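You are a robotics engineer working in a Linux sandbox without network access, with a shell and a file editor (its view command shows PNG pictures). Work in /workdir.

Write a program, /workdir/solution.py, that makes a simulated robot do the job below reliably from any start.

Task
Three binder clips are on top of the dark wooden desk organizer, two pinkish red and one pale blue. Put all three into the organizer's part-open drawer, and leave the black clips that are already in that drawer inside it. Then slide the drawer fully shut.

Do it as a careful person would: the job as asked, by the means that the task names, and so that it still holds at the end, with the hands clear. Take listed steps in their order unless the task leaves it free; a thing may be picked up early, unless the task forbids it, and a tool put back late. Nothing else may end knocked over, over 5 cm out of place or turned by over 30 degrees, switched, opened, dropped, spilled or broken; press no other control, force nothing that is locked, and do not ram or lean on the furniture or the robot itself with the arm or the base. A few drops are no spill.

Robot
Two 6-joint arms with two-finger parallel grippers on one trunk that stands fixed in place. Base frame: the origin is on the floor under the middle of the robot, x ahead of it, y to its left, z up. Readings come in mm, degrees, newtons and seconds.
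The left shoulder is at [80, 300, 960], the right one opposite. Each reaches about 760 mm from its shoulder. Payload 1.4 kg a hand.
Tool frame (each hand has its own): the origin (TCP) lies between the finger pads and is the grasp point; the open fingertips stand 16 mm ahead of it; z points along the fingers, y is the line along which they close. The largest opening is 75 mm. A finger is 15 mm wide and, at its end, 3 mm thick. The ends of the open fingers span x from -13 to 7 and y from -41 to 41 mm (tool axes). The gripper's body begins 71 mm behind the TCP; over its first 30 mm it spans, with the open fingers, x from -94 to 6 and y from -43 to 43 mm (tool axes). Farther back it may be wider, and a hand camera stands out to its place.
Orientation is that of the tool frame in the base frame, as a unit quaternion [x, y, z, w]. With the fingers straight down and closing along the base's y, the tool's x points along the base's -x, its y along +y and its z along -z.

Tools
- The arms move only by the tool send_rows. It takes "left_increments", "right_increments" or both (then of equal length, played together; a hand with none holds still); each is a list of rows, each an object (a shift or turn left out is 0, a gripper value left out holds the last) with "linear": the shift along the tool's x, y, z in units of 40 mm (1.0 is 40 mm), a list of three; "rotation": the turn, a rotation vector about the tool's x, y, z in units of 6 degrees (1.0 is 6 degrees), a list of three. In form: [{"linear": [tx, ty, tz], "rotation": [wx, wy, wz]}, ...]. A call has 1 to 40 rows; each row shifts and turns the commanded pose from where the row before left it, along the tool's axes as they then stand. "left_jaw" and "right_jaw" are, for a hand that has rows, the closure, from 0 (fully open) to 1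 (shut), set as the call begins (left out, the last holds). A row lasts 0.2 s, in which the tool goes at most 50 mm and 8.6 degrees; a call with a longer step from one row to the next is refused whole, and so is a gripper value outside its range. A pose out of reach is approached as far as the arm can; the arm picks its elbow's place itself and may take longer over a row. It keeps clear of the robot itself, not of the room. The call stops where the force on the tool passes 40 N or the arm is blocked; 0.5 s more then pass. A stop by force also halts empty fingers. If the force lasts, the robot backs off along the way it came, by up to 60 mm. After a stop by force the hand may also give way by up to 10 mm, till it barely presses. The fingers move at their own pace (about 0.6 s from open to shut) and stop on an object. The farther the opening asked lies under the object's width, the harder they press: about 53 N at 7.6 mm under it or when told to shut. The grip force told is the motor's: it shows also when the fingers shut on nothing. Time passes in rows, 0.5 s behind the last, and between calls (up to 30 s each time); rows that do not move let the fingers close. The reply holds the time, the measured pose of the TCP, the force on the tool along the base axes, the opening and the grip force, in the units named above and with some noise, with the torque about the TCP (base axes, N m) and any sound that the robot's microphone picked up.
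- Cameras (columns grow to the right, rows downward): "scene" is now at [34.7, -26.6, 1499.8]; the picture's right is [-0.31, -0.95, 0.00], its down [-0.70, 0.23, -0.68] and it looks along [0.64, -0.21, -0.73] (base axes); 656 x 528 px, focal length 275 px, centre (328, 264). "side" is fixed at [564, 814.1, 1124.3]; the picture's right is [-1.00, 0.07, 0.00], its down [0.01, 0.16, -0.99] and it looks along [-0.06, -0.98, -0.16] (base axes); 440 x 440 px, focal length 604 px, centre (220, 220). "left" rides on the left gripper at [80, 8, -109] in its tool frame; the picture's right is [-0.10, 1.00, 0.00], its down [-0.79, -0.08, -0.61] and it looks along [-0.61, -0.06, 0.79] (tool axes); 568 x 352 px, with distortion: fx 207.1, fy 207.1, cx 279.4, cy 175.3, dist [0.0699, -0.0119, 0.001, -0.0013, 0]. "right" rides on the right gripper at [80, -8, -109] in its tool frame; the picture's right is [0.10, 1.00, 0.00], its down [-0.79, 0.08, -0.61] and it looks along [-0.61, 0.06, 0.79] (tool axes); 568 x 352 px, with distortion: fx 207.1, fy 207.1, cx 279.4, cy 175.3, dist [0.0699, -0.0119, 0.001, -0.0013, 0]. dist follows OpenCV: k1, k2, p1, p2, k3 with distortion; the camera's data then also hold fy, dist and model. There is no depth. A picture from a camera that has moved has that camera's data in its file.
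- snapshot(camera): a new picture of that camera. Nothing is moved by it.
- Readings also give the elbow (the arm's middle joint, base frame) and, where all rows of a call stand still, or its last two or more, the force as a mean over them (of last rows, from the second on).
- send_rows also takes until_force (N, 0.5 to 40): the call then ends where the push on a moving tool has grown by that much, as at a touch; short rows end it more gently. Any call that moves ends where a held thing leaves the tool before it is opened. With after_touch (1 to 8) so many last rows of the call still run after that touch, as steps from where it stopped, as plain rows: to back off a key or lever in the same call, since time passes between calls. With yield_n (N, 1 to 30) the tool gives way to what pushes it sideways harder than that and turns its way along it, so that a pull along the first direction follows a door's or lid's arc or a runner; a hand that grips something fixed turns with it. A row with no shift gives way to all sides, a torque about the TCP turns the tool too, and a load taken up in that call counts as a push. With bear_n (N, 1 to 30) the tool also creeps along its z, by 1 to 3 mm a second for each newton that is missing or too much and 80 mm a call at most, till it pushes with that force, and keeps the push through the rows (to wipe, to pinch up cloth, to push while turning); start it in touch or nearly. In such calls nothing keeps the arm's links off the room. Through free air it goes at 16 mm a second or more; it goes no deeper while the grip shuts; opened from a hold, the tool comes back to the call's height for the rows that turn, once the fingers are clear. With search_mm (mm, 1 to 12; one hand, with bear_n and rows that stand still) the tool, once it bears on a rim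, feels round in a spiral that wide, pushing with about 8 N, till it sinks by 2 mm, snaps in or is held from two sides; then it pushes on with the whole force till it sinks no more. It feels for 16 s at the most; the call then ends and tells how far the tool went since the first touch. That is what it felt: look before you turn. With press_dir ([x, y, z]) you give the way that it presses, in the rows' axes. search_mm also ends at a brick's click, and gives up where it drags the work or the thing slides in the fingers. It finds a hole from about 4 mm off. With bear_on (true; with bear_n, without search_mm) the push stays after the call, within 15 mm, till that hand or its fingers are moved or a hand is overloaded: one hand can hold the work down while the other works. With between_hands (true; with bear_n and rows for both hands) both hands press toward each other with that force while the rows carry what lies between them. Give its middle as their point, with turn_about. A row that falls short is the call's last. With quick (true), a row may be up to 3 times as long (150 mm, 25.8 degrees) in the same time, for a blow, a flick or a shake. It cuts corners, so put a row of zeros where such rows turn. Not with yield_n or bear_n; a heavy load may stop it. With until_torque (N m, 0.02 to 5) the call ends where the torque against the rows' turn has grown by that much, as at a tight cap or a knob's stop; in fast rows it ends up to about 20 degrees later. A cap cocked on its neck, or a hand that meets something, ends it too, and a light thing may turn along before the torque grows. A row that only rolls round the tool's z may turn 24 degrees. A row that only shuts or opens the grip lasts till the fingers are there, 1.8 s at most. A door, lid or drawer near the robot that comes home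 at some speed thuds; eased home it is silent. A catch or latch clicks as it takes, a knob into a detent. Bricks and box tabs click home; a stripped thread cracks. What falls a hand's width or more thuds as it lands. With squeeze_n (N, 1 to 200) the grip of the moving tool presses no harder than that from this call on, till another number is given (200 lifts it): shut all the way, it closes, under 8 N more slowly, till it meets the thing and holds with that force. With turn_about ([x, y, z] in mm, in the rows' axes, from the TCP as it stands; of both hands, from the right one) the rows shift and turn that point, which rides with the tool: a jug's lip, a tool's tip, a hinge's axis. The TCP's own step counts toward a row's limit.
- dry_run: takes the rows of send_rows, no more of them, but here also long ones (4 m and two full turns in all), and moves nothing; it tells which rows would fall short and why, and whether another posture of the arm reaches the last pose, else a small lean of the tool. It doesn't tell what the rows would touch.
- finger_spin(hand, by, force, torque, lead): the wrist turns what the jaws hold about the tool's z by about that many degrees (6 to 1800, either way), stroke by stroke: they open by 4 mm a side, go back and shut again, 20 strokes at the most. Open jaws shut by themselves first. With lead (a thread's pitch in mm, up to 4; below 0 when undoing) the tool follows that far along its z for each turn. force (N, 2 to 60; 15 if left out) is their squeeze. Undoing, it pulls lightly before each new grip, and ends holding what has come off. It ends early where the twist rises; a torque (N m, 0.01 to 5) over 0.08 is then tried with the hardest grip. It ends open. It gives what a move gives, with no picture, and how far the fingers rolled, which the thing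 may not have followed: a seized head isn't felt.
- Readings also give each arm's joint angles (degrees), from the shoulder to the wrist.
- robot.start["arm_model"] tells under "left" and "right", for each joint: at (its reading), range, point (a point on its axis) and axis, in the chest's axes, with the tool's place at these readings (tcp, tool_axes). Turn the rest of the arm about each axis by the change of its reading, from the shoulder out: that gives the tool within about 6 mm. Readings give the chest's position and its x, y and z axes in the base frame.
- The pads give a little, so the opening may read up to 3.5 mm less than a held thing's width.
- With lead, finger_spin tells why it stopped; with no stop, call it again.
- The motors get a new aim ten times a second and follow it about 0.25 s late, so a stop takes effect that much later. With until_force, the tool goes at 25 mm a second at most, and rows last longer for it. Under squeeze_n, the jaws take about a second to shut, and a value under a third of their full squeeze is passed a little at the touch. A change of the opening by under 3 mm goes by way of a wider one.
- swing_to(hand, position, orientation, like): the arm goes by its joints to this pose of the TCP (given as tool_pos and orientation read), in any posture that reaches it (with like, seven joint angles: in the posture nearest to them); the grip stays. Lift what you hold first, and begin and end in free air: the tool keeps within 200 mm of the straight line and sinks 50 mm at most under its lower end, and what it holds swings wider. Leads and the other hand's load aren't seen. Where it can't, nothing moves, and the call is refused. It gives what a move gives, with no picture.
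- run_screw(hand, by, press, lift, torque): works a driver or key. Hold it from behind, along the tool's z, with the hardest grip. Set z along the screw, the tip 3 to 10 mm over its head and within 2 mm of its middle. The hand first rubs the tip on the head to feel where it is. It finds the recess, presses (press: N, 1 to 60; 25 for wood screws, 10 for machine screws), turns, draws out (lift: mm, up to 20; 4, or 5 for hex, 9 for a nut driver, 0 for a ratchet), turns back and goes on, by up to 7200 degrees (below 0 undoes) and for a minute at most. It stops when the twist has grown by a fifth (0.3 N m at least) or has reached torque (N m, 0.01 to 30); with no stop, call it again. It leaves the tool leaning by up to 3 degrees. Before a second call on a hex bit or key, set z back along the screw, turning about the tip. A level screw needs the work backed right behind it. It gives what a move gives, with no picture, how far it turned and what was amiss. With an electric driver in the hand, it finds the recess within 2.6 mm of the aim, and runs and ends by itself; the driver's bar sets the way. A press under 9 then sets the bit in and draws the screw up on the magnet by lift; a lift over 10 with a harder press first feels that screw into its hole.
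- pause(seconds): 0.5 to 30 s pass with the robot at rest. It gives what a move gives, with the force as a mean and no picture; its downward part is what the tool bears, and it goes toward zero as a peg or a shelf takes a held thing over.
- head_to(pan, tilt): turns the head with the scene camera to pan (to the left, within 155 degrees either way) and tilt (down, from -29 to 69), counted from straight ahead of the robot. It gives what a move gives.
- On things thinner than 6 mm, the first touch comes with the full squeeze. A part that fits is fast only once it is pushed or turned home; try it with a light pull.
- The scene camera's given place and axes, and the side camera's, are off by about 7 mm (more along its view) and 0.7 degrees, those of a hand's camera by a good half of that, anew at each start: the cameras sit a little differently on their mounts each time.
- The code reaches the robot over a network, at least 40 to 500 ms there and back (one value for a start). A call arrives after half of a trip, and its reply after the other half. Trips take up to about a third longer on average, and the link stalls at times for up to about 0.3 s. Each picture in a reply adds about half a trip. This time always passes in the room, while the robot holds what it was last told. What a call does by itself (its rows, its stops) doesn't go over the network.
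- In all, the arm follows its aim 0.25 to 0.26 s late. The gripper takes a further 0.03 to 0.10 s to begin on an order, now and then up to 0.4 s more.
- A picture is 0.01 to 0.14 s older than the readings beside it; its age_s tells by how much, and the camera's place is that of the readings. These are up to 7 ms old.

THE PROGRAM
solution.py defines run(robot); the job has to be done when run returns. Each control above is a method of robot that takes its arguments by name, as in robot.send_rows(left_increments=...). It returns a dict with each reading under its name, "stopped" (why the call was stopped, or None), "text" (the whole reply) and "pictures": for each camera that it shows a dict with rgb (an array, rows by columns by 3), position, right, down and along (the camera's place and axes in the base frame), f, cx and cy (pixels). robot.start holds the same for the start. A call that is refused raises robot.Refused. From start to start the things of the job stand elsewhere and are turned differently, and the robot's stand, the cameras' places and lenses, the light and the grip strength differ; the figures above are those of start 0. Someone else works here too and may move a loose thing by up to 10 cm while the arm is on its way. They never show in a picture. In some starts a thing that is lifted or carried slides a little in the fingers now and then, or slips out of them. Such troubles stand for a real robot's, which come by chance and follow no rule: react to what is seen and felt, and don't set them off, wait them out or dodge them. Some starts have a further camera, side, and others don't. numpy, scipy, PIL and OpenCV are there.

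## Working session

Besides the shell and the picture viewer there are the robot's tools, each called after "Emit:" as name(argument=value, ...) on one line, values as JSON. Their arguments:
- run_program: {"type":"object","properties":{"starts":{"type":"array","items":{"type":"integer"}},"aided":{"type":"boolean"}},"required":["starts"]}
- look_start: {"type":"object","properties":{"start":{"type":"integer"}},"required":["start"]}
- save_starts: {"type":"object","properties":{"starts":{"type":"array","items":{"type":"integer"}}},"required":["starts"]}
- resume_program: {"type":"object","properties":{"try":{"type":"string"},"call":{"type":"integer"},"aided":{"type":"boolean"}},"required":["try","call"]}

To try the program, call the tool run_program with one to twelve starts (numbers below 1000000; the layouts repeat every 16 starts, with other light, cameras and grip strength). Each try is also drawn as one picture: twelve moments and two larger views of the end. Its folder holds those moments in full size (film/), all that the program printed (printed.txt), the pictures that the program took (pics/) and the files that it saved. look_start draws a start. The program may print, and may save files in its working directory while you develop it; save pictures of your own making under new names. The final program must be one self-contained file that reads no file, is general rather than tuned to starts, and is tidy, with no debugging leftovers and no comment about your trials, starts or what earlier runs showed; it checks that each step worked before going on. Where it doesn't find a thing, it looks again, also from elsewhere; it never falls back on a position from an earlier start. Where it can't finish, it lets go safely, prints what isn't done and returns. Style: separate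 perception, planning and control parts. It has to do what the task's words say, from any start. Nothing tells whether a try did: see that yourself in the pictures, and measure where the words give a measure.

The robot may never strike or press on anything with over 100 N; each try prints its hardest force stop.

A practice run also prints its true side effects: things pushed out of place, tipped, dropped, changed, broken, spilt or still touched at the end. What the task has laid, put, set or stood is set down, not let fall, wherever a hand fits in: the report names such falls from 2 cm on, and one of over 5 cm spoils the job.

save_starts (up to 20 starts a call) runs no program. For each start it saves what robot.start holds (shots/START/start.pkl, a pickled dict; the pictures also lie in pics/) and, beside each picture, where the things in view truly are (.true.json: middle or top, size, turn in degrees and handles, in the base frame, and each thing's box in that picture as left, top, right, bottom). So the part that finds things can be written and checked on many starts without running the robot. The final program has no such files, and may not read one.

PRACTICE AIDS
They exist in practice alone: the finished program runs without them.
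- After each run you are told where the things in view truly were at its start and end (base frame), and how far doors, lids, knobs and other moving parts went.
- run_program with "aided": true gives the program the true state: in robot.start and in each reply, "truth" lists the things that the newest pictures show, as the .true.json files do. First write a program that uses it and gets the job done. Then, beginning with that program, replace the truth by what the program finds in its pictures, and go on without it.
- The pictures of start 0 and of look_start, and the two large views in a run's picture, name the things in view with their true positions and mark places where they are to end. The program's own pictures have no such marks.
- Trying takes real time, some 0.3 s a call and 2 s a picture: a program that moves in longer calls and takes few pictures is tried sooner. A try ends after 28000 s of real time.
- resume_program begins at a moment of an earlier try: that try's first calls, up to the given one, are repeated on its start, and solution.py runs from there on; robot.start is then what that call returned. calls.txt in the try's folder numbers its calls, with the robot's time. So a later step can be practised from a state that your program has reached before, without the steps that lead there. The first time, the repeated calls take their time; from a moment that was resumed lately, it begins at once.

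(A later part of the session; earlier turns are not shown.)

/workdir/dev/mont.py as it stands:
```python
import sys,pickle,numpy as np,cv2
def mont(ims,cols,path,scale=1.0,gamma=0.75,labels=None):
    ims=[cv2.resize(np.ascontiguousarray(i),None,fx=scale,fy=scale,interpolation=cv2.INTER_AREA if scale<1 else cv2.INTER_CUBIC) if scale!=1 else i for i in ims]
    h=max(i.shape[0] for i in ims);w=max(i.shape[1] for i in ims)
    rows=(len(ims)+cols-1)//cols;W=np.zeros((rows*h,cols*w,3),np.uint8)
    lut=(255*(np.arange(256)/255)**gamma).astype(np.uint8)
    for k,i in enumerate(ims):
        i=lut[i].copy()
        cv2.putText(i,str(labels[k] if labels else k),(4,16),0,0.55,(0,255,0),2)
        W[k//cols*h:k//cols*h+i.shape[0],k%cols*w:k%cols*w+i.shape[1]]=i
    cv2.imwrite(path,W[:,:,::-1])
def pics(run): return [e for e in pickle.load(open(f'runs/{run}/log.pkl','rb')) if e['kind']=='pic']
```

```bash
cd /workdir; ls; ls src dev runs; wc -l src/*.py dev/*.py
```

```text
dev
pics
runs
shots
solution.py
src
start0
v
dev:
anchor.py
base.py
calfit.py
e1.py
e2.py
kin.py
kin0.py
lib.py
m0.py
mont.py
ph.py
replay.py
sfm.py

runs:
002_start0
003_start0
004_start0
005_start0

src:
a_geometry.py
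b_models.py
b_zlinkage.py
c_vision.py
d_sight.py
g_control.py
  152 src/a_geometry.py
   67 src/b_models.py
   48 src/b_zlinkage.py
  241 src/c_vision.py
  113 src/d_sight.py
   47 src/g_control.py
   55 dev/anchor.py
   31 dev/base.py
   29 dev/calfit.py
   13 dev/e1.py
   22 dev/e2.py
   48 dev/kin.py
   19 dev/kin0.py
   14 dev/lib.py
   79 dev/m0.py
   12 dev/mont.py
   40 dev/ph.py
   23 dev/replay.py
   90 dev/sfm.py
 1143 total
```

```bash
cd /workdir; cat src/a_geometry.py src/b_models.py src/b_zlinkage.py
```

```text
"""Put the three coloured binder clips into the desk organizer's drawer and shut it.

Lengths are in mm and angles in degrees. Unless a name says otherwise, places are given in the
organizer's frame: origin in the middle of its top, x toward its back, y to the left, z up.
"""
import itertools
from dataclasses import dataclass, replace

import cv2
import numpy as np
from scipy.ndimage import map_coordinates
from scipy.optimize import minimize
from scipy.spatial import ConvexHull
from scipy.spatial.transform import Rotation


# ======================================================================================
# Geometry
# ======================================================================================

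UP = np.array([0.0, 0.0, 1.0])


class Trouble(Exception):
    """A step did not work."""


def unit(v):
    return v / np.maximum(np.linalg.norm(v, axis=-1, keepdims=True), 1e-9)


def wrap(angle, period=360.0):
    return (angle + period / 2) % period - period / 2


def turn(vector):
    """The rotation matrix of a rotation vector."""
    return Rotation.from_rotvec(np.array(vector, float), degrees=True).as_matrix()


def turn_vector(matrix):
    return Rotation.from_matrix(matrix).as_rotvec(degrees=True)


def grid(*axes):
    return np.stack(np.meshgrid(*axes, indexing="ij"), -1).reshape(-1, len(axes)).astype(float)


def steps(low, high, step):
    return np.arange(low, high + step / 2, step, dtype=float)


class Pose:
    """A rigid placement: p is the origin, the columns of R are the axes."""

    def __init__(self, p=(0, 0, 0), R=np.eye(3)):
        self.p, self.R = np.array(p, float), np.array(R, float)

    def __call__(self, points):
        return np.asarray(points, float) @ self.R.T + self.p

    def __matmul__(self, other):
        return Pose(self(other.p), self.R @ other.R)

    def inverse(self):
        return Pose(-self.p @ self.R, self.R.T)

    def shifted(self, shift):
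        return Pose(self.p + shift, self.R)

    def nudged(self, twist):
        """Shifted by twist[:3] and turned about its own origin by twist[3:]."""
        return Pose(self.p + twist[:3], turn(twist[3:]) @ self.R)

    def twist_to(self, other):
        return np.r_[other.p - self.p, turn_vector(other.R @ self.R.T)]

    def path_to(self, other, stride, swing):
        """Evenly spaced poses up to the other one, at most stride mm and swing degrees apart."""
        twist = self.twist_to(other)
        count = int(max(1, np.ceil(np.linalg.norm(twist[:3]) / stride),
                        np.ceil(np.linalg.norm(twist[3:]) / swing)))
        return [self.nudged(twist * k / count) for k in range(1, count + 1)]


class Solid:
    """A convex body of one material, whose edges may be rounded."""

    def __init__(self, corners, material, radius=0.0, part="body"):
        self.corners, self.material = np.array(corners, float), material
        self.radius, self.part = radius, part
        hull = ConvexHull(self.corners)
        self.planes = np.unique(hull.equations.round(6) + 0.0, axis=0)
        on = np.abs(self.corners @ self.planes[:, :3].T + self.planes[:, 3]) < 1e-2
        self.edges = np.array([(*np.flatnonzero(on[:, a] & on[:, b]), a, b)
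                               for a, b in itertools.combinations(range(len(self.planes)), 2)
                               if (on[:, a] & on[:, b]).sum() == 2])

    @classmethod
    def box(cls, x, y, z, material, radius=0.0, part="body"):
        sides = [(min(side) + radius, max(side) - radius) for side in (x, y, z)]
        return cls(grid(*sides), material, radius, part)

    def placed(self, pose):
        other = object.__new__(Solid)
        other.__dict__.update(self.__dict__)
        normals = self.planes[:, :3] @ pose.R.T
        other.corners = pose(self.corners)
        other.planes = np.c_[normals, self.planes[:, 3] - normals @ pose.p]
        return other

    def gap(self, points):
        """About how far the points lie outside of it; below 0 inside."""
        beyond = points @ self.planes[:, :3].T + self.planes[:, 3]
        deepest = beyond.max(-1)
        return np.where(deepest > 0, np.linalg.norm(np.maximum(beyond, 0), axis=-1), deepest) - self.radius

    def hit(self, eye, rays):
        """How far each ray from the eye goes till it meets the body (inf if it never does)."""
        height = self.planes[:, :3] @ eye + self.planes[:, 3] - 0.7 * self.radius
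        slope = rays @ self.planes[:, :3].T
        reach = -height / np.where(np.abs(slope) < 1e-9, 1e-9, slope)
        enter = np.where(slope < -1e-9, reach, -np.inf).max(1)
        leave = np.where(slope >= -1e-9, reach, np.inf).min(1)
        return np.where((enter < leave) & (enter > 0), enter, np.inf)

    def outline(self, eye, spacing):
        """Points on the silhouette seen from the eye, with the outward direction at each.

        The spacing is an angle in radians."""
        facing = self.planes[:, :3] @ eye + self.planes[:, 3] > 0
        points, outward = [np.zeros((0, 3))], [np.zeros((0, 3))]
        for i, j, a, b in self.edges[facing[self.edges[:, 2]] != facing[self.edges[:, 3]]]:
            start, along = self.corners[i], self.corners[j] - self.corners[i]
            fine = start + np.linspace(0, 1, 41)[:, None] * along
            arc = np.r_[0, np.cumsum(np.linalg.norm(np.diff(unit(fine - eye), axis=0), axis=1))]
            count = int(round(arc[-1] / spacing))
            if count:
                share = np.interp((np.arange(count) + 0.5) / count * arc[-1], arc, np.linspace(0, 1, 41))
                normal = unit(np.cross(along, start - eye))
                normal *= np.sign(normal @ (start - self.corners.mean(0)))
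                points.append(start + share[:, None] * along + self.radius * normal)
                outward.append(np.tile(normal, (count, 1)))
        return np.vstack(points), np.vstack(outward)


def first_hit(solids, eye, rays):
    """For each ray the index of the solid that it meets first (-1 for none) and the distance."""
    reach = np.array([solid.hit(eye, rays) for solid in solids])
    return np.where(np.isfinite(reach.min(0)), reach.argmin(0), -1), reach.min(0)


# ======================================================================================
# Models: the shapes of the organizer, the clips and the hand
# ======================================================================================

COLOURS = {"dark": (55, 33, 28), "front": (105, 38, 18), "inner": (70, 36, 9), "desk": (170, 125, 70),
           "black": (22, 16, 10), "label": (220, 190, 140), "behind": (160, 110, 55),
           "red": (150, 35, 28), "blue": (42, 62, 110), "grey": (75, 65, 58)}

TOP_X, TOP_Y = 95.0, 317.5
DESK_Z = -90.0
FRONT_X, FRONT_Z = -89.5, (-79.5, -13.0)
DRAWER_Y, DRAWER_HALF = -150.0, 128.5
DRAWER_X = (-69.0, 63.0)
FLOOR_Z, WALL_Z = -74.0, -29.0
DRAWER_TRAVEL = 110.0


def drawer_front(y, part):
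    return [Solid.box((FRONT_X, FRONT_X + 13.5), (y - 141, y + 141), FRONT_Z, "front", 3.5, part),
            Solid.box((FRONT_X - 0.8, FRONT_X + 1), (y - 23, y + 23), (-39.5, -21.5), "black", 0, part),
            Solid.box((FRONT_X - 1.1, FRONT_X), (y - 17.2, y + 17.2), (-36, -26), "label", 0, part),
            Solid.box((-102.3, FRONT_X + 3), (y - 5.3, y + 5.3), (-59.5, -42), "black", 2.5, part)]


def organizer_solids():
    """The organizer on its desk; the parts "drawer" are given as they lie when it is shut."""
    left, right = DRAWER_Y + DRAWER_HALF, DRAWER_Y - DRAWER_HALF
    length, low = (FRONT_X + 13, DRAWER_X[1] + 6), FLOOR_Z - 5
    return [Solid.box((-TOP_X, TOP_X), (-TOP_Y, TOP_Y), (-12.5, 0), "dark", 3.9),
            Solid.box((-91.5, 91.5), (TOP_Y - 12, TOP_Y), (-2, 6.3), "dark", 3.5),
            Solid.box((-91.5, 91.5), (-TOP_Y, 12 - TOP_Y), (-2, 6.3), "dark", 3.5),
            Solid.box((-85, 85), (-6, 305), (DESK_Z, -9), "dark"),
            Solid.box((-85, 85), (-305, -294), (DESK_Z, -9), "dark"),
            Solid.box((-85, 85), (-305, 0), (DESK_Z, -81), "dark"),
            Solid.box((75, 85), (-305, 0), (DESK_Z, -9), "inner"),
            *drawer_front(-DRAWER_Y, "body"),
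            *drawer_front(DRAWER_Y, "drawer"),
            Solid.box(length, (left, left + 6), (low, WALL_Z), "inner", 0, "drawer"),
            Solid.box(length, (right - 6, right), (low, WALL_Z), "inner", 0, "drawer"),
            Solid.box((length[0], DRAWER_X[0]), (right, left), (low, WALL_Z), "inner", 0, "drawer"),
            Solid.box(length, (right, left), (low, FLOOR_Z), "inner", 0, "drawer"),
            Solid.box((-165, 400), (-330, 900), (DESK_Z - 30, DESK_Z), "desk")]


ORGANIZER = organizer_solids()

OPEN_GAP = 75.0
# Sections through a finger in the tool's frame: z, far x, near x, thickness.
FINGER = np.array([(16, -7.0, 5.2, 2.7), (-14, -29, 7.5, 5.9), (-35, -46, 8, 13.2), (-45, -64, 8, 17),
                   (-53, -90, 8, 21), (-68, -90, 8, 25)])
PAD_GIVE = 0.6


def finger_solids(gap, stretches):
    """Both fingers from their tips on, so many stretches between sections."""
    return [Solid([(x, side * (gap / 2 + PAD_GIVE + y), z) for z, far, near, thickness in FINGER[k:k + 2]
                   for x in (far, near) for y in (0, thickness)], "grey", part="hand")
            for side in (-1, 1) for k in range(stretches)]


def hand_solids(gap):
    """The hand in the tool's frame, without its camera."""
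    return finger_solids(gap, len(FINGER) - 1) + [
        Solid.box((-94, 8), (-43, 43), (-86, -60), "grey", part="hand"),
        Solid.box((-94, -15), (-29, 29), (-190, -86), "grey", part="hand")]


class Linkage:
    """An arm's links, for tool poses in the organizer's frame."""

    UPPER, FORE, FORE_BEND, WRIST, SHOULDER_OUT = 264.0, 252.2, 13.8, 74.0, 20.0
    TOOL = np.array([44.0, 0.0, 166.3])
    LOW = np.array([-120.0, -80, 14, -85, 8, -113])
    HIGH = np.array([120.0, 112, 168, 85, 172, 113])

    def __init__(self, start, side, organizer):
        points = np.array(start["arm_model"][side]["point"])
        chest = Pose(start["chest position"], np.array(start["chest axes"]).T)
        self.root = organizer.inverse() @ chest @ Pose((*points[0, :2], points[1, 2]))

    def solve(self, p, R):
        """Joint angles, the stretch left in the arm, and the joints' points and axes."""
        p, R = self.root.inverse()(p), self.root.R.T @ R
        wrist, z = p - R @ self.TOOL, R[..., 2]
        out = unit(wrist * [1, 1, 0])
        across = np.cross(UP, out)
        pitch = np.arctan2((z * out).sum(-1), -z[..., 2])[..., None]
        link, ahead = np.sin(pitch) * out - np.cos(pitch) * UP, np.cos(pitch) * out + np.sin(pitch) * UP
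        shoulder, knuckle = self.SHOULDER_OUT * out, wrist - self.WRIST * link
        span = np.linalg.norm(knuckle - shoulder, axis=-1)

        def corner(a, b, opposite):
            return np.arccos(np.clip((a * a + b * b - opposite ** 2) / (2 * a * b), -1, 1))

        rise = np.arctan2(knuckle[..., 2], ((knuckle - shoulder) * out).sum(-1)) + corner(self.UPPER, span, self.FORE)
        elbow = shoulder + self.UPPER * (np.cos(rise)[..., None] * out + np.sin(rise)[..., None] * UP)
        lean = 90 - np.degrees(rise)
        bend = np.degrees(corner(self.UPPER, self.FORE, span)) - self.FORE_BEND
        joints = np.stack([np.degrees(np.arctan2(out[..., 1], out[..., 0])), lean, 180 - bend,
                           bend - lean - np.degrees(pitch[..., 0]),
                           np.degrees(np.arccos(np.clip((z * across).sum(-1), -1, 1))),
                           np.degrees(np.arctan2((R[..., 0] * np.cross(ahead, z)).sum(-1),
                                                 -(R[..., 0] * ahead).sum(-1)))], -1)
        points = np.stack([0 * out, shoulder, elbow, knuckle, wrist, wrist], -2)
        axes = np.stack([0 * out + UP, across, across, across, -ahead, z], -2)
        return joints, self.UPPER + self.FORE - span, self.root(points), axes @ self.root.R.T

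    def spare(self, p, R):
        """How much room is left to the nearest limit, in mm of stretch or degrees of a joint."""
        joints, stretch, _, _ = self.solve(p, R)
        inside = np.minimum(joints - self.LOW, self.HIGH - joints)
        inside[..., 2] = self.HIGH[2] - joints[..., 2]
        return np.minimum(stretch, 2 * inside.min(-1))
```

```bash
cd /workdir; cat src/c_vision.py src/d_sight.py src/g_control.py
```

```text
# ======================================================================================
# Perception: fitting the models' outlines to pictures
# ======================================================================================

TINT_AXES = np.array([[0.33, 0.33, 0.33], [1.0, -1.0, 0.0], [0.4, 0.4, -0.8]], np.float32)


class View:
    """A picture with its lens; stated is the camera's place as the robot reads it (base frame)."""

    def __init__(self, picture):
        self.rgb = np.asarray(picture["rgb"], np.float32)
        self.size = np.array(self.rgb.shape[1::-1])
        self.focal = np.array([picture["f"], picture.get("fy", picture["f"])], float)
        self.centre = np.array([picture["cx"], picture["cy"]], float) - 0.5
        self.dist = np.array(picture.get("dist", np.zeros(5)), float)
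        u, _, v = np.linalg.svd(np.array([picture[axis] for axis in ("right", "down", "along")]).T)
        self.stated = Pose(picture["position"], u @ v)
        self.tint = self.blurred(0.7)
        self.free = np.ones(self.rgb.shape[:2], np.uint8)
        self.pose = None

    def blurred(self, sigma):
        return cv2.GaussianBlur(self.rgb, (0, 0), sigma) @ TINT_AXES.T

    def project(self, points):
        """Pixels of points given in the camera's frame."""
        flat = np.clip(points[..., :2] / np.maximum(points[..., 2:], 1.0), -1.8, 1.8)
        x, y = flat[..., 0], flat[..., 1]
        r2 = x * x + y * y
        k1, k2, p1, p2 = self.dist[:4]
        grow = 1 + k1 * r2 + k2 * r2 * r2
        return np.stack([x * grow + 2 * p1 * x * y + p2 * (r2 + 2 * x * x),
                         y * grow + 2 * p2 * x * y + p1 * (r2 + 2 * y * y)], -1) * self.focal + self.centre

    def rays(self, pixels):
        """Directions through the pixels, in the organizer's frame."""
        flat = cv2.undistortPoints(((pixels - self.centre) / self.focal).reshape(-1, 1, 2).astype(float),
                                   np.eye(3), self.dist).reshape(-1, 2)
        return unit(np.c_[flat, np.ones(len(flat))]) @ self.pose.R.T

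    def pixels(self, points):
        """Pixels of points given in the organizer's frame."""
        return self.project(self.pose.inverse()(points))

    def shows(self, pixels, border=2):
        """Which pixels lie in the picture and aren't covered."""
        inside = ((pixels >= border) & (pixels <= self.size - 1 - border)).all(-1)
        return inside & (self.nearest(self.free, pixels) > 0)

    def nearest(self, image, pixels):
        at = np.clip(np.rint(pixels).astype(int), 0, self.size - 1)
        return image[at[..., 1], at[..., 0]]

    def sample(self, image, pixels):
        where = [pixels[..., 1], pixels[..., 0]]
        return np.stack([map_coordinates(image[..., c], where, order=1, mode="nearest") for c in range(3)], -1)

    def silhouette(self, solids):
        """The mask of solids given in the camera's frame."""
        mask = np.zeros(self.rgb.shape[:2], np.uint8)
        for solid in solids:
            ends = solid.corners[solid.edges[:, :2]]
            points = np.linspace(ends[:, 0], ends[:, 1], 7).reshape(-1, 3)
            points = points[points[:, 2] > 5]
            if len(points) > 2:
                cv2.fillConvexPoly(mask, cv2.convexHull(np.rint(self.project(points) * 8).astype(np.int32)), 1, shift=3)
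        return mask

    def cover(self, solids, margin):
        """Takes what the solids (camera's frame) hide out of use."""
        grown = cv2.dilate(self.silhouette(solids), np.ones((2 * margin + 1,) * 2, np.uint8))
        self.free &= 1 - grown


@dataclass
class Marks:
    """Points on a model's visible outline, with the change of tint that is to be seen there."""
    parts: np.ndarray
    points: np.ndarray
    pixels: np.ndarray
    normals: np.ndarray
    contrast: np.ndarray

    def __getitem__(self, keep):
        return Marks(*(values[keep] for values in vars(self).values()))

    def __len__(self):
        return len(self.parts)

    def carried(self, poses):
        """The points in the camera's frame when the parts stand at the poses."""
        points = np.zeros_like(self.points)
        for part, pose in poses.items():
            points[self.parts == part] = pose(self.points[self.parts == part])
        return points


def outline_marks(view, solids, poses, spacing=4.5, only=None):
    """The marks of the solids whose parts stand at the poses (camera's frame)."""
    eye = np.zeros(3)
    placed = [solid.placed(poses[solid.part]) for solid in solids]
    pieces = [(k, *solid.outline(eye, spacing / view.focal[0])) for k, solid in enumerate(placed)
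              if solid.material != "desk" and (only is None or solid.part in only)]
    owner = np.concatenate([np.full(len(points), k) for k, points, _ in pieces])
    points, outward = (np.vstack([piece[k] for piece in pieces]) for k in (1, 2))
    distance = np.linalg.norm(points, axis=1)
    aside = outward * (distance[:, None] * 1.6 / view.focal[0] + 0.5)
    inner, _ = first_hit(placed, eye, unit(points - aside))
    outer, _ = first_hit(placed, eye, unit(points + aside))
    _, beyond = first_hit(placed, eye, unit(points + 0.4 * aside))
    colours = np.array([COLOURS[solid.material] for solid in placed] + [COLOURS["behind"]], float)
    contrast = (colours[outer] - colours[owner]) @ TINT_AXES.T
    pixels = view.project(points)
    along = unit(view.project(points + 0.1 * unit(np.cross(outward, points))) - pixels)
    normals = along[:, ::-1] * [1, -1]
    normals *= np.sign(((view.project(points + 0.1 * outward) - pixels) * normals).sum(1))[:, None]
    parts = np.array([solid.part for solid in solids])[owner]
    for part, pose in poses.items():
        points[parts == part] = pose.inverse()(points[parts == part])
    against_clutter = (outer < 0) & (parts == "body") & (points[:, 1] < -30)
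    keep = (inner == owner) & (beyond > 0.97 * distance - 3) & contrast.any(1) & ~against_clutter
    return Marks(parts, points, pixels, normals, unit(contrast))[keep & (distance > 25)]


def edge_strengths(view, marks, offsets):
    """The change of tint across each mark at each offset (a quarter pixel apart) along its normal."""
    wide = np.r_[offsets[0] - np.arange(4, 0, -1) / 4, offsets, offsets[-1] + np.arange(1, 5) / 4]
    sideways = np.array([-1.5, 0, 1.5])[:, None] * (marks.normals[:, ::-1] * [1, -1])[:, None, None]
    spots = marks.pixels[:, None, None] + wide[:, None, None] * marks.normals[:, None, None] + sideways
    profile = view.sample(view.tint, spots).mean(2)
    return profile[:, 8:] - profile[:, :-8]


def edge_offsets(view, marks, reach):
    """How far along its normal the picture has each mark's edge, and whether it has one."""
    offsets = steps(-reach, reach, 0.25)
    change = edge_strengths(view, marks, offsets)
    strength = np.einsum("nsc,nc->ns", change, marks.contrast)
    strength = np.where(strength > 0.45 * np.linalg.norm(change, axis=2), strength, 0)
    peaks = np.zeros_like(strength)
    middle = strength[:, 1:-1]
    peaks[:, 1:-1] = middle * (middle >= strength[:, :-2]) * (middle > strength[:, 2:])
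    best = (np.sqrt(peaks) * (1 - 0.5 * (offsets / reach) ** 2)).argmax(1)
    return offsets[best], peaks[np.arange(len(best)), best] > 5


@dataclass
class Fit:
    x: np.ndarray
    cov: np.ndarray
    marks: Marks
    matched: np.ndarray

    def support(self, part=None):
        """The share of the marks (of one part) that lie on an edge."""
        hits = self.matched if part is None else self.matched[self.marks.parts == part]
        return hits.sum() / max(len(hits), 12)


def fit_outline(view, solids, place, mean, cov, x=None, reaches=(6, 4, 2.5, 2), **marking):
    """Refines the numbers x for which place(x) gives the parts' poses in the camera's frame."""
    x = np.array(mean if x is None else x, float)
    prior = np.linalg.inv(cov)
    for reach in reaches:
        marks = outline_marks(view, solids, place(x), **marking)
        marks = marks[view.shows(marks.pixels, 4)]
        if not len(marks):
            return Fit(x, cov, marks, np.zeros(0, bool))
        offsets, found = edge_offsets(view, marks, reach)
        slopes = np.array([((view.project(marks.carried(place(x + nudge))) - marks.pixels) * marks.normals).sum(1)
                           for nudge in 0.01 * np.eye(len(x))]).T / 0.01
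        change = np.zeros(len(x))
        for scale in reach * np.array([1, 0.6, 0.4, 0.3, 0.3, 0.3]):
            weights = found / (1 + ((offsets - slopes @ change) / scale) ** 2) ** 2 / 1.2 ** 2
            information = slopes.T @ (slopes * weights[:, None]) + prior
            change = np.linalg.solve(information, slopes.T @ (weights * offsets) + prior @ (mean - x))
        x = x + change
    return Fit(x, np.linalg.inv(information), marks, found & (np.abs(offsets - slopes @ change) < 1.0))


def best_placements(view, marks, rotations, shifts, blur, count):
    """Indices of the placements of the marks (camera's frame) under which they best meet edges."""
    tint, scores, middles = view.blurred(blur), [], []
    for k in range(0, len(shifts), 2000):
        pixels = view.project(marks.points @ rotations[k:k + 2000].transpose(0, 2, 1) + shifts[k:k + 2000, None])
        across = 1.5 * blur * marks.normals
        change = view.nearest(tint, pixels + across) - view.nearest(tint, pixels - across)
        strength = np.tanh((change * marks.contrast).sum(-1) / 25)
        scores.append((strength * view.shows(pixels)).sum(1))
        middles.append(pixels[:, ::max(1, len(marks) // 8)])
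    scores, middles, best = np.concatenate(scores), np.concatenate(middles), []
    for _ in range(count):
        best.append(scores.argmax())
        scores[np.abs(middles - middles[best[-1]]).max((1, 2)) < 3 * blur] = -np.inf
    return best


def slid(opening):
    return Pose((-opening, 0, 0))


def organizer_parts(body, opening):
    return {"body": body, "drawer": body @ slid(opening)}


def find_opening(view, body):
    """How far the drawer stands open, roughly, when the organizer is at body in the camera's frame."""
    def score(opening):
        marks = outline_marks(view, ORGANIZER, organizer_parts(body, opening), only=["drawer"])
        marks = marks[view.shows(marks.pixels) & (marks.points[:, 0] < FRONT_X + 15)]
        return edge_offsets(view, marks, 2)[1].mean() if len(marks) > 15 else 0.0
    return max(steps(0, DRAWER_TRAVEL, 5), key=score)


def find_organizer(view):
    """Searches a picture of the head camera; gives the organizer's pose (base frame), the drawer's
    opening and the fit's support."""
    camera = view.stated.inverse()

    def pose(x):
        return Pose(x[:3], turn(UP * x[3]))

    def place(x):
        return organizer_parts(camera @ pose(x).nudged(np.r_[0, 0, 0, x[5:], 0]), x[4])

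    marks = outline_marks(view, ORGANIZER, place(np.array([700, 0, 850, 0, 50, 0, 0.0])), 3, only=["body"])
    guesses = grid(steps(480, 940, 9), steps(-400, 400, 14), (790, 840, 890), steps(-20, 20, 4))
    rotations = camera.R @ Rotation.from_euler("z", guesses[:, 3], degrees=True).as_matrix()
    spread = np.diag(np.array([40, 40, 40, 5, 15, 0.7, 0.7]) ** 2.0)
    fits = []
    for k in best_placements(view, marks[::3], rotations, camera(guesses[:, :3]), 1.8, 5):
        x = np.r_[guesses[k], 50, 0, 0]
        x = fit_outline(view, ORGANIZER, place, x, spread, reaches=(5, 4, 3, 2), spacing=2.5, only=["body"]).x
        x[4] = find_opening(view, place(x)["body"])
        fits.append(fit_outline(view, ORGANIZER, place, x, spread, reaches=(3, 2, 2), spacing=2.5))
    best = max(fits, key=Fit.support)
    view.pose = place(best.x)["body"].inverse()
    return pose(best.x), best.x[4], best.support()


# ======================================================================================
# Perception: where a hand truly is
# ======================================================================================

def find_fingers(views, stated):
    """The tool's pose in its camera's frame, from pictures of the open fingers; and the support."""
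    fingers = finger_solids(OPEN_GAP, 3)
    marks = outline_marks(views[0], fingers, {"hand": stated}, 2.5)
    marks = marks[marks.points[:, 2] > FINGER[2, 0]]
    shifts = grid(steps(-10, 10, 1), steps(-10, 10, 1), steps(-18, 18, 1.5))
    pixels = views[0].project(stated(marks.points) + shifts[:, None])
    score = 0
    for view in views:
        tint = view.blurred(1.0)
        change = view.nearest(tint, pixels + 1.5 * marks.normals) - view.nearest(tint, pixels - 1.5 * marks.normals)
        score = score + np.tanh(np.linalg.norm(change, axis=-1) / 30).mean(1)
    twist = np.r_[shifts[score.argmax()], 0, 0, 0]
    prior = np.diag(1 / np.array([4, 4, 6, 0.4, 0.4, 0.4]) ** 2)
    offsets = steps(-2, 2, 0.25)
    for _ in range(3):
        marks.pixels = views[0].project(stated.nudged(twist)(marks.points))
        strength = sum(np.sqrt(np.linalg.norm(edge_strengths(view, marks, offsets), axis=2)) for view in views)
        misses = offsets[strength.argmax(1)]
        slopes = np.array([((views[0].project(stated.nudged(twist + nudge)(marks.points)) - marks.pixels)
                            * marks.normals).sum(1) for nudge in 0.01 * np.eye(6)]).T / 0.01
        weights = (np.abs(misses) < 2) / (1 + misses ** 2)
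        twist += np.linalg.solve(slopes.T @ (slopes * weights[:, None]) + prior,
                                 slopes.T @ (weights * misses) - prior @ twist)
    return stated.nudged(twist), np.mean(np.abs(misses) < 1)


class Calibration:
    """How an arm's true pose differs from its readings, as a Kalman filter over its pictures.

    The state holds offsets of the six joints, a twist of the arm's root, a twist of the tool,
    and a passing twist for play in the joints, which fades as the arm moves on."""

    SPREAD = np.array([1.0, 2, 2.5, 4, 4, 4, 14, 14, 16, 1, 1, 1, 6, 6, 6, 0.5, 0.5, 0.5,
                       1.5, 3, 2, 0.3, 0.25, 0.3])
    FADING = 70.0

    def __init__(self, linkage):
        self.linkage = linkage
        self.state = np.zeros(len(self.SPREAD))
        self.cov = np.diag(self.SPREAD ** 2)
        self.anchor = None

    def kept(self, read):
        """The share of each number of the state that holds at the pose."""
        shares = np.ones(len(self.state))
        if self.anchor is not None:
            way = self.anchor.twist_to(read) * [1, 1, 1, 3, 3, 3]
            shares[-6:] = np.exp(-np.linalg.norm(way) / self.FADING)
        return shares

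    def effects(self, read):
        """The twist of the tool for each number of the state."""
        _, _, points, axes = self.linkage.solve(read.p, read.R)
        rad, none = np.pi / 180, np.zeros((3, 3))
        return np.block([[rad * np.cross(axes, read.p - points), axes], [np.eye(3), none],
                         [rad * np.cross(np.eye(3), read.p), np.eye(3)],
                         [read.R.T, none], [none, read.R.T], [np.eye(6)]]).T

    def true(self, read):
        return read.nudged(self.effects(read) @ (self.kept(read) * self.state))

    def reading(self, true):
        """What the arm reads when it truly is at the pose."""
        read = true
        for _ in range(4):
            read = read.nudged(self.true(read).twist_to(true))
        return read

    def move_to(self, read):
        shares = self.kept(read) * np.r_[np.ones(len(self.state) - 6), np.full(6, 0.9)]
        self.state = shares * self.state
        self.cov = np.outer(shares, shares) * self.cov + np.diag((1 - shares ** 2) * self.SPREAD ** 2)
        self.anchor = read

    def doubt(self, read):
        """The standard deviation of the tool's place."""
        effects = self.effects(read)[:3]
        return float(np.sqrt(np.linalg.eigvalsh(effects @ self.cov @ effects.T)[-1]))


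def locate(view, read, calibration, in_camera, opening, opening_doubt, search):
    """Fits the organizer to a hand camera's picture; the fit's numbers are the calibration's state
    and the drawer's opening. With search, it begins with a hunt over the camera's turn."""
    effects = calibration.effects(read)
    mean = np.r_[calibration.state, opening]
    cov = np.diag(np.r_[0 * calibration.state, opening_doubt ** 2])
    cov[:-1, :-1] = calibration.cov

    def place(x):
        return organizer_parts(in_camera @ read.nudged(effects @ x[:-1]).inverse(), x[-1])

    if not search:
        return fit_outline(view, ORGANIZER, place, mean, cov), place
    poses = place(mean)
    marks = outline_marks(view, ORGANIZER, poses)
    marks = replace(marks, points=marks.carried(poses))
    marks = marks[(np.abs(marks.pixels - view.centre) < view.size / 2 + 30).all(1)]
    guesses = grid(steps(-11, 11, 1), steps(-11, 11, 1), steps(-10.5, 10.5, 1.5))
    rotations = Rotation.from_rotvec(guesses, degrees=True).as_matrix()
    gain = cov[:, :-1] @ effects.T @ np.linalg.inv(effects @ calibration.cov @ effects.T)
    fits = []
    for k in best_placements(view, marks, rotations, 0 * guesses, 2.0, 5):
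        tool = (Pose(R=rotations[k]) @ poses["body"]).inverse() @ in_camera
        x = mean + gain @ (read.twist_to(tool) - effects @ calibration.state)
        fits.append(fit_outline(view, ORGANIZER, place, mean, cov, x, reaches=(9, 7, 6, 4, 3, 2, 2)))
    return max(fits, key=Fit.support), place


# ======================================================================================
# Control
# ======================================================================================

def tool_axes(heading, tilt, lean=0.0):
    """The tool pointing down, its fingers tilted toward the heading and leaning to one side."""
    angles = np.stack(np.broadcast_arrays(heading, -np.asarray(tilt, float), lean), -1)
    return Rotation.from_euler("ZYX", angles, degrees=True).as_matrix() * [-1, 1, -1]


class Arm:
    """One arm, moved by its readings (base frame)."""

    def __init__(self, robot, side):
        self.robot, self.side = robot, side
        self.note(robot.start)
        self.aim = self.read

    def note(self, reply):
        self.read = Pose(reply[f"{self.side}_tool_pos"],
                         Rotation.from_quat(reply[f"{self.side}_orientation"]).as_matrix())
        self.gap = float(reply[f"{self.side}_finger_gap"])
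        self.force = np.array(reply[f"{self.side}_force"], float)

    def send(self, aims, **options):
        """Plays the aims as rows; gives the reason if the arm was stopped on the way."""
        for first in range(0, len(aims), 40):
            rows = []
            for aim in aims[first:first + 40]:
                step = self.aim.inverse() @ aim
                rows.append({"linear": (step.p / 40).tolist(), "rotation": (turn_vector(step.R) / 6).tolist()})
                self.aim = aim
            reply = self.robot.send_rows(**{f"{self.side}_increments": rows}, **options)
            self.note(reply)
            if reply["stopped"]:
                self.aim = self.read
                return reply["stopped"]
        return None

    def travel(self, aim, stride=30.0, **options):
        return self.send(self.aim.path_to(aim, stride, stride / 5), **options)

    def set_gap(self, gap, **options):
        closure = float(np.clip(1 - gap / OPEN_GAP, 0, 1))
        return self.send([self.aim] * 4, **{f"{self.side}_jaw": closure}, **options)
```

```bash
cd /workdir; cat dev/lib.py dev/ph.py dev/e2.py dev/kin.py
```

```text
import sys,glob,pickle,json,time; sys.path.insert(0,'/workdir/dev')
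exec(''.join(open(f).read() for f in sorted(glob.glob('/workdir/src/*.py'))))
from mont import mont,pics
from kin import things
np.set_printoptions(precision=2,suppress=True,linewidth=170)
def start(s): return pickle.load(open(f'/workdir/shots/{s}/start.pkl','rb'))
def true_org(s):
    t=[t for t in things(s%16) if 'top' in t][0]['top'];return Pose(np.array([655,-23,840.])+np.array(t)-[568,-171,766],turn([0,0,-1.6]))
def draw(view,fit=None,sc=1.5,pts=None):
    im=cv2.resize(view.rgb.astype(np.uint8),None,fx=sc,fy=sc,interpolation=cv2.INTER_CUBIC)
    if fit is not None:
        for a,o in zip(fit.marks.pixels,fit.matched): cv2.circle(im,tuple(((a+.5)*sc*4-2).astype(int)),4,(0,255,0) if o else (255,0,255),-1,cv2.LINE_AA,2)
    for a in ([] if pts is None else pts): cv2.circle(im,tuple(((a+.5)*sc*4-2).astype(int)),4,(0,255,255),-1,cv2.LINE_AA,2)
    return im
import pickle
LOG=[]
class H(Arm):
    def setup(s,org,op):
        s.org=org;s.op=op;s.cal=Calibration(Linkage(s.robot.start,s.side,org));s.inc=None
        s.stated=View(s.robot.start['pictures'][s.side]).stated.inverse()@s.read
    def pose(s): return s.cal.true(s.org.inverse()@s.read)
    def go(s,pose,settle=0,stride=30,**kw):
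        want=s.org@s.cal.reading(pose)
        st=s.travel(want if not settle else s.aim.nudged(s.read.twist_to(want)) if np.linalg.norm(s.read.p-want.p)<60 else want,stride,**kw)
        for k in range(settle):
            e=s.read.twist_to(want)
            if st or (np.linalg.norm(e[:3])<1.3 and np.linalg.norm(e[3:])<1): break
            st=s.travel(s.aim.nudged(e),10)
        if st: print('STOP',st)
        return st
    def look(s,tag='',fitit=True):
        r=s.robot.snapshot(camera=s.side);v=View(r['pictures'][s.side]);first=s.inc is None
        LOG.append(dict(kind='pic',tag=tag,h=s.side,cam=s.side,p=s.read.p,R=s.read.R,gap=s.gap,pic=r['pictures'][s.side],truth=r.get('truth')))
        if first: s.inc,_=find_fingers([v,View(s.robot.start['pictures'][s.side])],s.stated)
        v.cover([x.placed(s.inc) for x in hand_solids(s.gap)],3);read=s.org.inverse()@v.stated@s.stated
        s.cal.move_to(read);fit,place=locate(v,read,s.cal,s.inc,s.op,3 if first else .5,first)
        if fitit: s.cal.state,s.cal.cov,s.op=fit.x[:-1],fit.cov[:-1,:-1],fit.x[-1]
        LOG[-1].update(true=(s.pose().p,s.pose().R),inc=(s.inc.p,s.inc.R))
        return r
    def side_pic(s,tag):
        r=s.robot.snapshot(camera='side');LOG.append(dict(kind='pic',tag=tag,h=s.side,cam='side',pic=r['pictures']['side']));return r
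def boot(robot):
    L,R=H(robot,'left'),H(robot,'right')
    R.travel(R.aim.shifted([0,0,max(0,1000-R.aim.p[2])]));R.travel(Pose([280,-400,1010],tool_axes(-20,10)))
    robot.head_to(pan=0,tilt=48);r=robot.snapshot(camera='scene');LOG.append(dict(kind='pic',cam='scene',pic=r['pictures']['scene']))
    org,op,sup=find_organizer(View(r['pictures']['scene']))
    L.setup(org,op);R.setup(org,op)
    T=[t for t in robot.start['truth'] if 'top' in t][0]['top'];O=Pose(np.array([655,-23,840.])+np.array(T)-[568,-171,766],turn([0,0,-1.6])).inverse()
    return L,R,O
def tclip(r,O,near):
    c=min((t for t in r['truth'] if t['name']=='binder clip'),key=lambda t:np.linalg.norm(O(t['centre'])[:2]-near[:2]))
    return O(c['centre']),c['yaw']+1.6,c['tilt'],c['size']
def save(): pickle.dump(LOG,open('log.pkl','wb'))
np.set_printoptions(precision=1,suppress=True)
def run(robot):
    L,R,O=boot(robot)
    for p,y,t in (([-170,170,160],0,20),([-100,140,110],-20,28)):
        L.go(Pose(p,tool_axes(y,t)));r=L.look()
    a=O([618,109,858]);b=O([587,21,858])
    def trial(tag,near,heading,tilt,z,sq,rel=None):
        r=L.look(tag);c,yaw,_,_=tclip(r,O,near)
        if rel is not None: heading=wrap(yaw+rel,180)
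        g=Pose([c[0],c[1],z],tool_axes(heading,tilt))
        L.go(g.shifted([0,0,45]));L.look();L.go(g.shifted([0,0,8]),2,12);L.look();L.go(g,3,8);L.look(tag+' pre');e=g.twist_to(L.pose())
        L.set_gap(0,squeeze_n=sq);L.send([L.aim]*3);gap=L.gap;r=L.look(tag+' shut',False);c1=tclip(r,O,c)
        L.go(g.shifted([0,0,35]),0,10);r=L.look(tag+' up',False);c2=tclip(r,O,c);gap2=L.gap;L.side_pic(tag);p2=L.pose().p
        L.go(g.shifted([0,0,1]),2,8);L.set_gap(75);L.go(g.shifted([0,0,60]),0,15);r=L.look(tag+' after');c3=tclip(r,O,c)
        print(tag,'c',c,yaw,'head',heading,'err',e,'\n  shut',gap,c1[:3],'\n  up',gap2,c2[:3],'tcp',p2,'\n  after',c3[:3]);return c3[0]
    try:
        b=trial('end',b,0,34,17,20,90)
        b=trial('end+20',b,0,34,17,20,110)
        a=trial('face low',a,0,34,18,20,0)
        a=trial('face handles',a,0,36,34,20,0)
        a=trial('face -25',a,0,36,18,20,-25)
        a=trial('face mid full',a,0,36,24,200,0)
    finally: save()
import pickle, json, glob, numpy as np
from scipy.spatial.transform import Rotation as Rot
np.set_printoptions(precision=2,suppress=True,linewidth=150)
BASE={'left':np.array([60,300,960.]),'right':np.array([60,-300,960.])}
L1=264.;L2=np.hypot(245,60);L3=74.;TOOL=np.array([44,0,166.3])
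def ik(hand,p,R):
    """returns joint angles (deg; J1,J6 in the right arm's sign), and stretch margin mm"""
    W=p-R@TOOL-BASE[hand]
    az=np.arctan2(W[1],W[0]);e=np.array([np.cos(az),np.sin(az),0]);n=np.array([-e[1],e[0],0]);u=np.array([0,0,1.])
    z=R[:,2];b=np.arcsin(np.clip(z@n,-1,1));pitch=np.arctan2(z@e,-z[2])
    r=np.hypot(W[0],W[1])-20-L3*np.sin(pitch);h=W[2]+L3*np.cos(pitch)
    D=np.hypot(r,h);margin=L1+L2-D
    c=np.clip((L1**2+L2**2-D*D)/(2*L1*L2),-1,1);inner=np.arccos(c)
    a1=np.arctan2(h,r)+np.arccos(np.clip((L1**2+D*D-L2**2)/(2*L1*D),-1,1))
    q2=90-np.degrees(a1);q3=np.degrees(inner)-np.degrees(np.arctan2(60,245))
    fore=q3-90-q2
    q4=90+fore-np.degrees(pitch)
    x0=-(np.cos(pitch)*e+np.sin(pitch)*u);y0=np.cross(z,x0)
    q6=np.degrees(np.arctan2(R[:,0]@y0,R[:,0]@x0))
    return np.array([np.degrees(az),q2,q3,q4,90-np.degrees(b),q6]),margin
def ori(yaw,tilt,side=0):
    """yaw: heading of tool -x ; tilt: fingers lean ahead"""
    return Rot.from_euler('ZYX',[yaw,-tilt,side],degrees=True).as_matrix()@np.diag([-1,1,-1.])
def things(s):
    th={}
    for f in glob.glob(f'shots/{s}/pics/*.true.json'):
        for t in json.load(open(f))['things']:
            t.pop('box',None); th[json.dumps(t)]=t
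    return list(th.values())
if __name__=='__main__':
    st=pickle.load(open('shots/10/start.pkl','rb'))
    for h in BASE:
        print(ik(h,np.array(st[h+'_tool_pos']),Rot.from_quat(st[h+'_orientation']).as_matrix()),st[h+'_joint angles'])
    for s in range(16):
        for t in things(s):
            if t['name']!='binder clip' or t['centre'][2]<830: continue
            c=np.array(t['centre']);out=f"{s:2d} {c[:2]} {t['yaw']:6.0f} "
            for h in BASE:
                for nm,off,zz in (('E',90,852),('F',0,862)):
                    best=None
                    for tilt in sorted(range(-40,71,2),key=abs):
                        for fl in (0,180):
                            yaw=(t['yaw']+off+fl+180)%360-180
                            q,m=ik(h,np.array([c[0],c[1],zz]),ori(yaw,tilt))
                            if m>4 and abs(q[5])<115 and abs(q[3])<86 and 4<q[4]<176: best=(yaw,tilt);break
                        if best:break
                    out+=f" {h[0]}{nm}:"+(f"{best[0]:5.0f}/{best[1]:3d}" if best else '    -    ')
            print(out)
```

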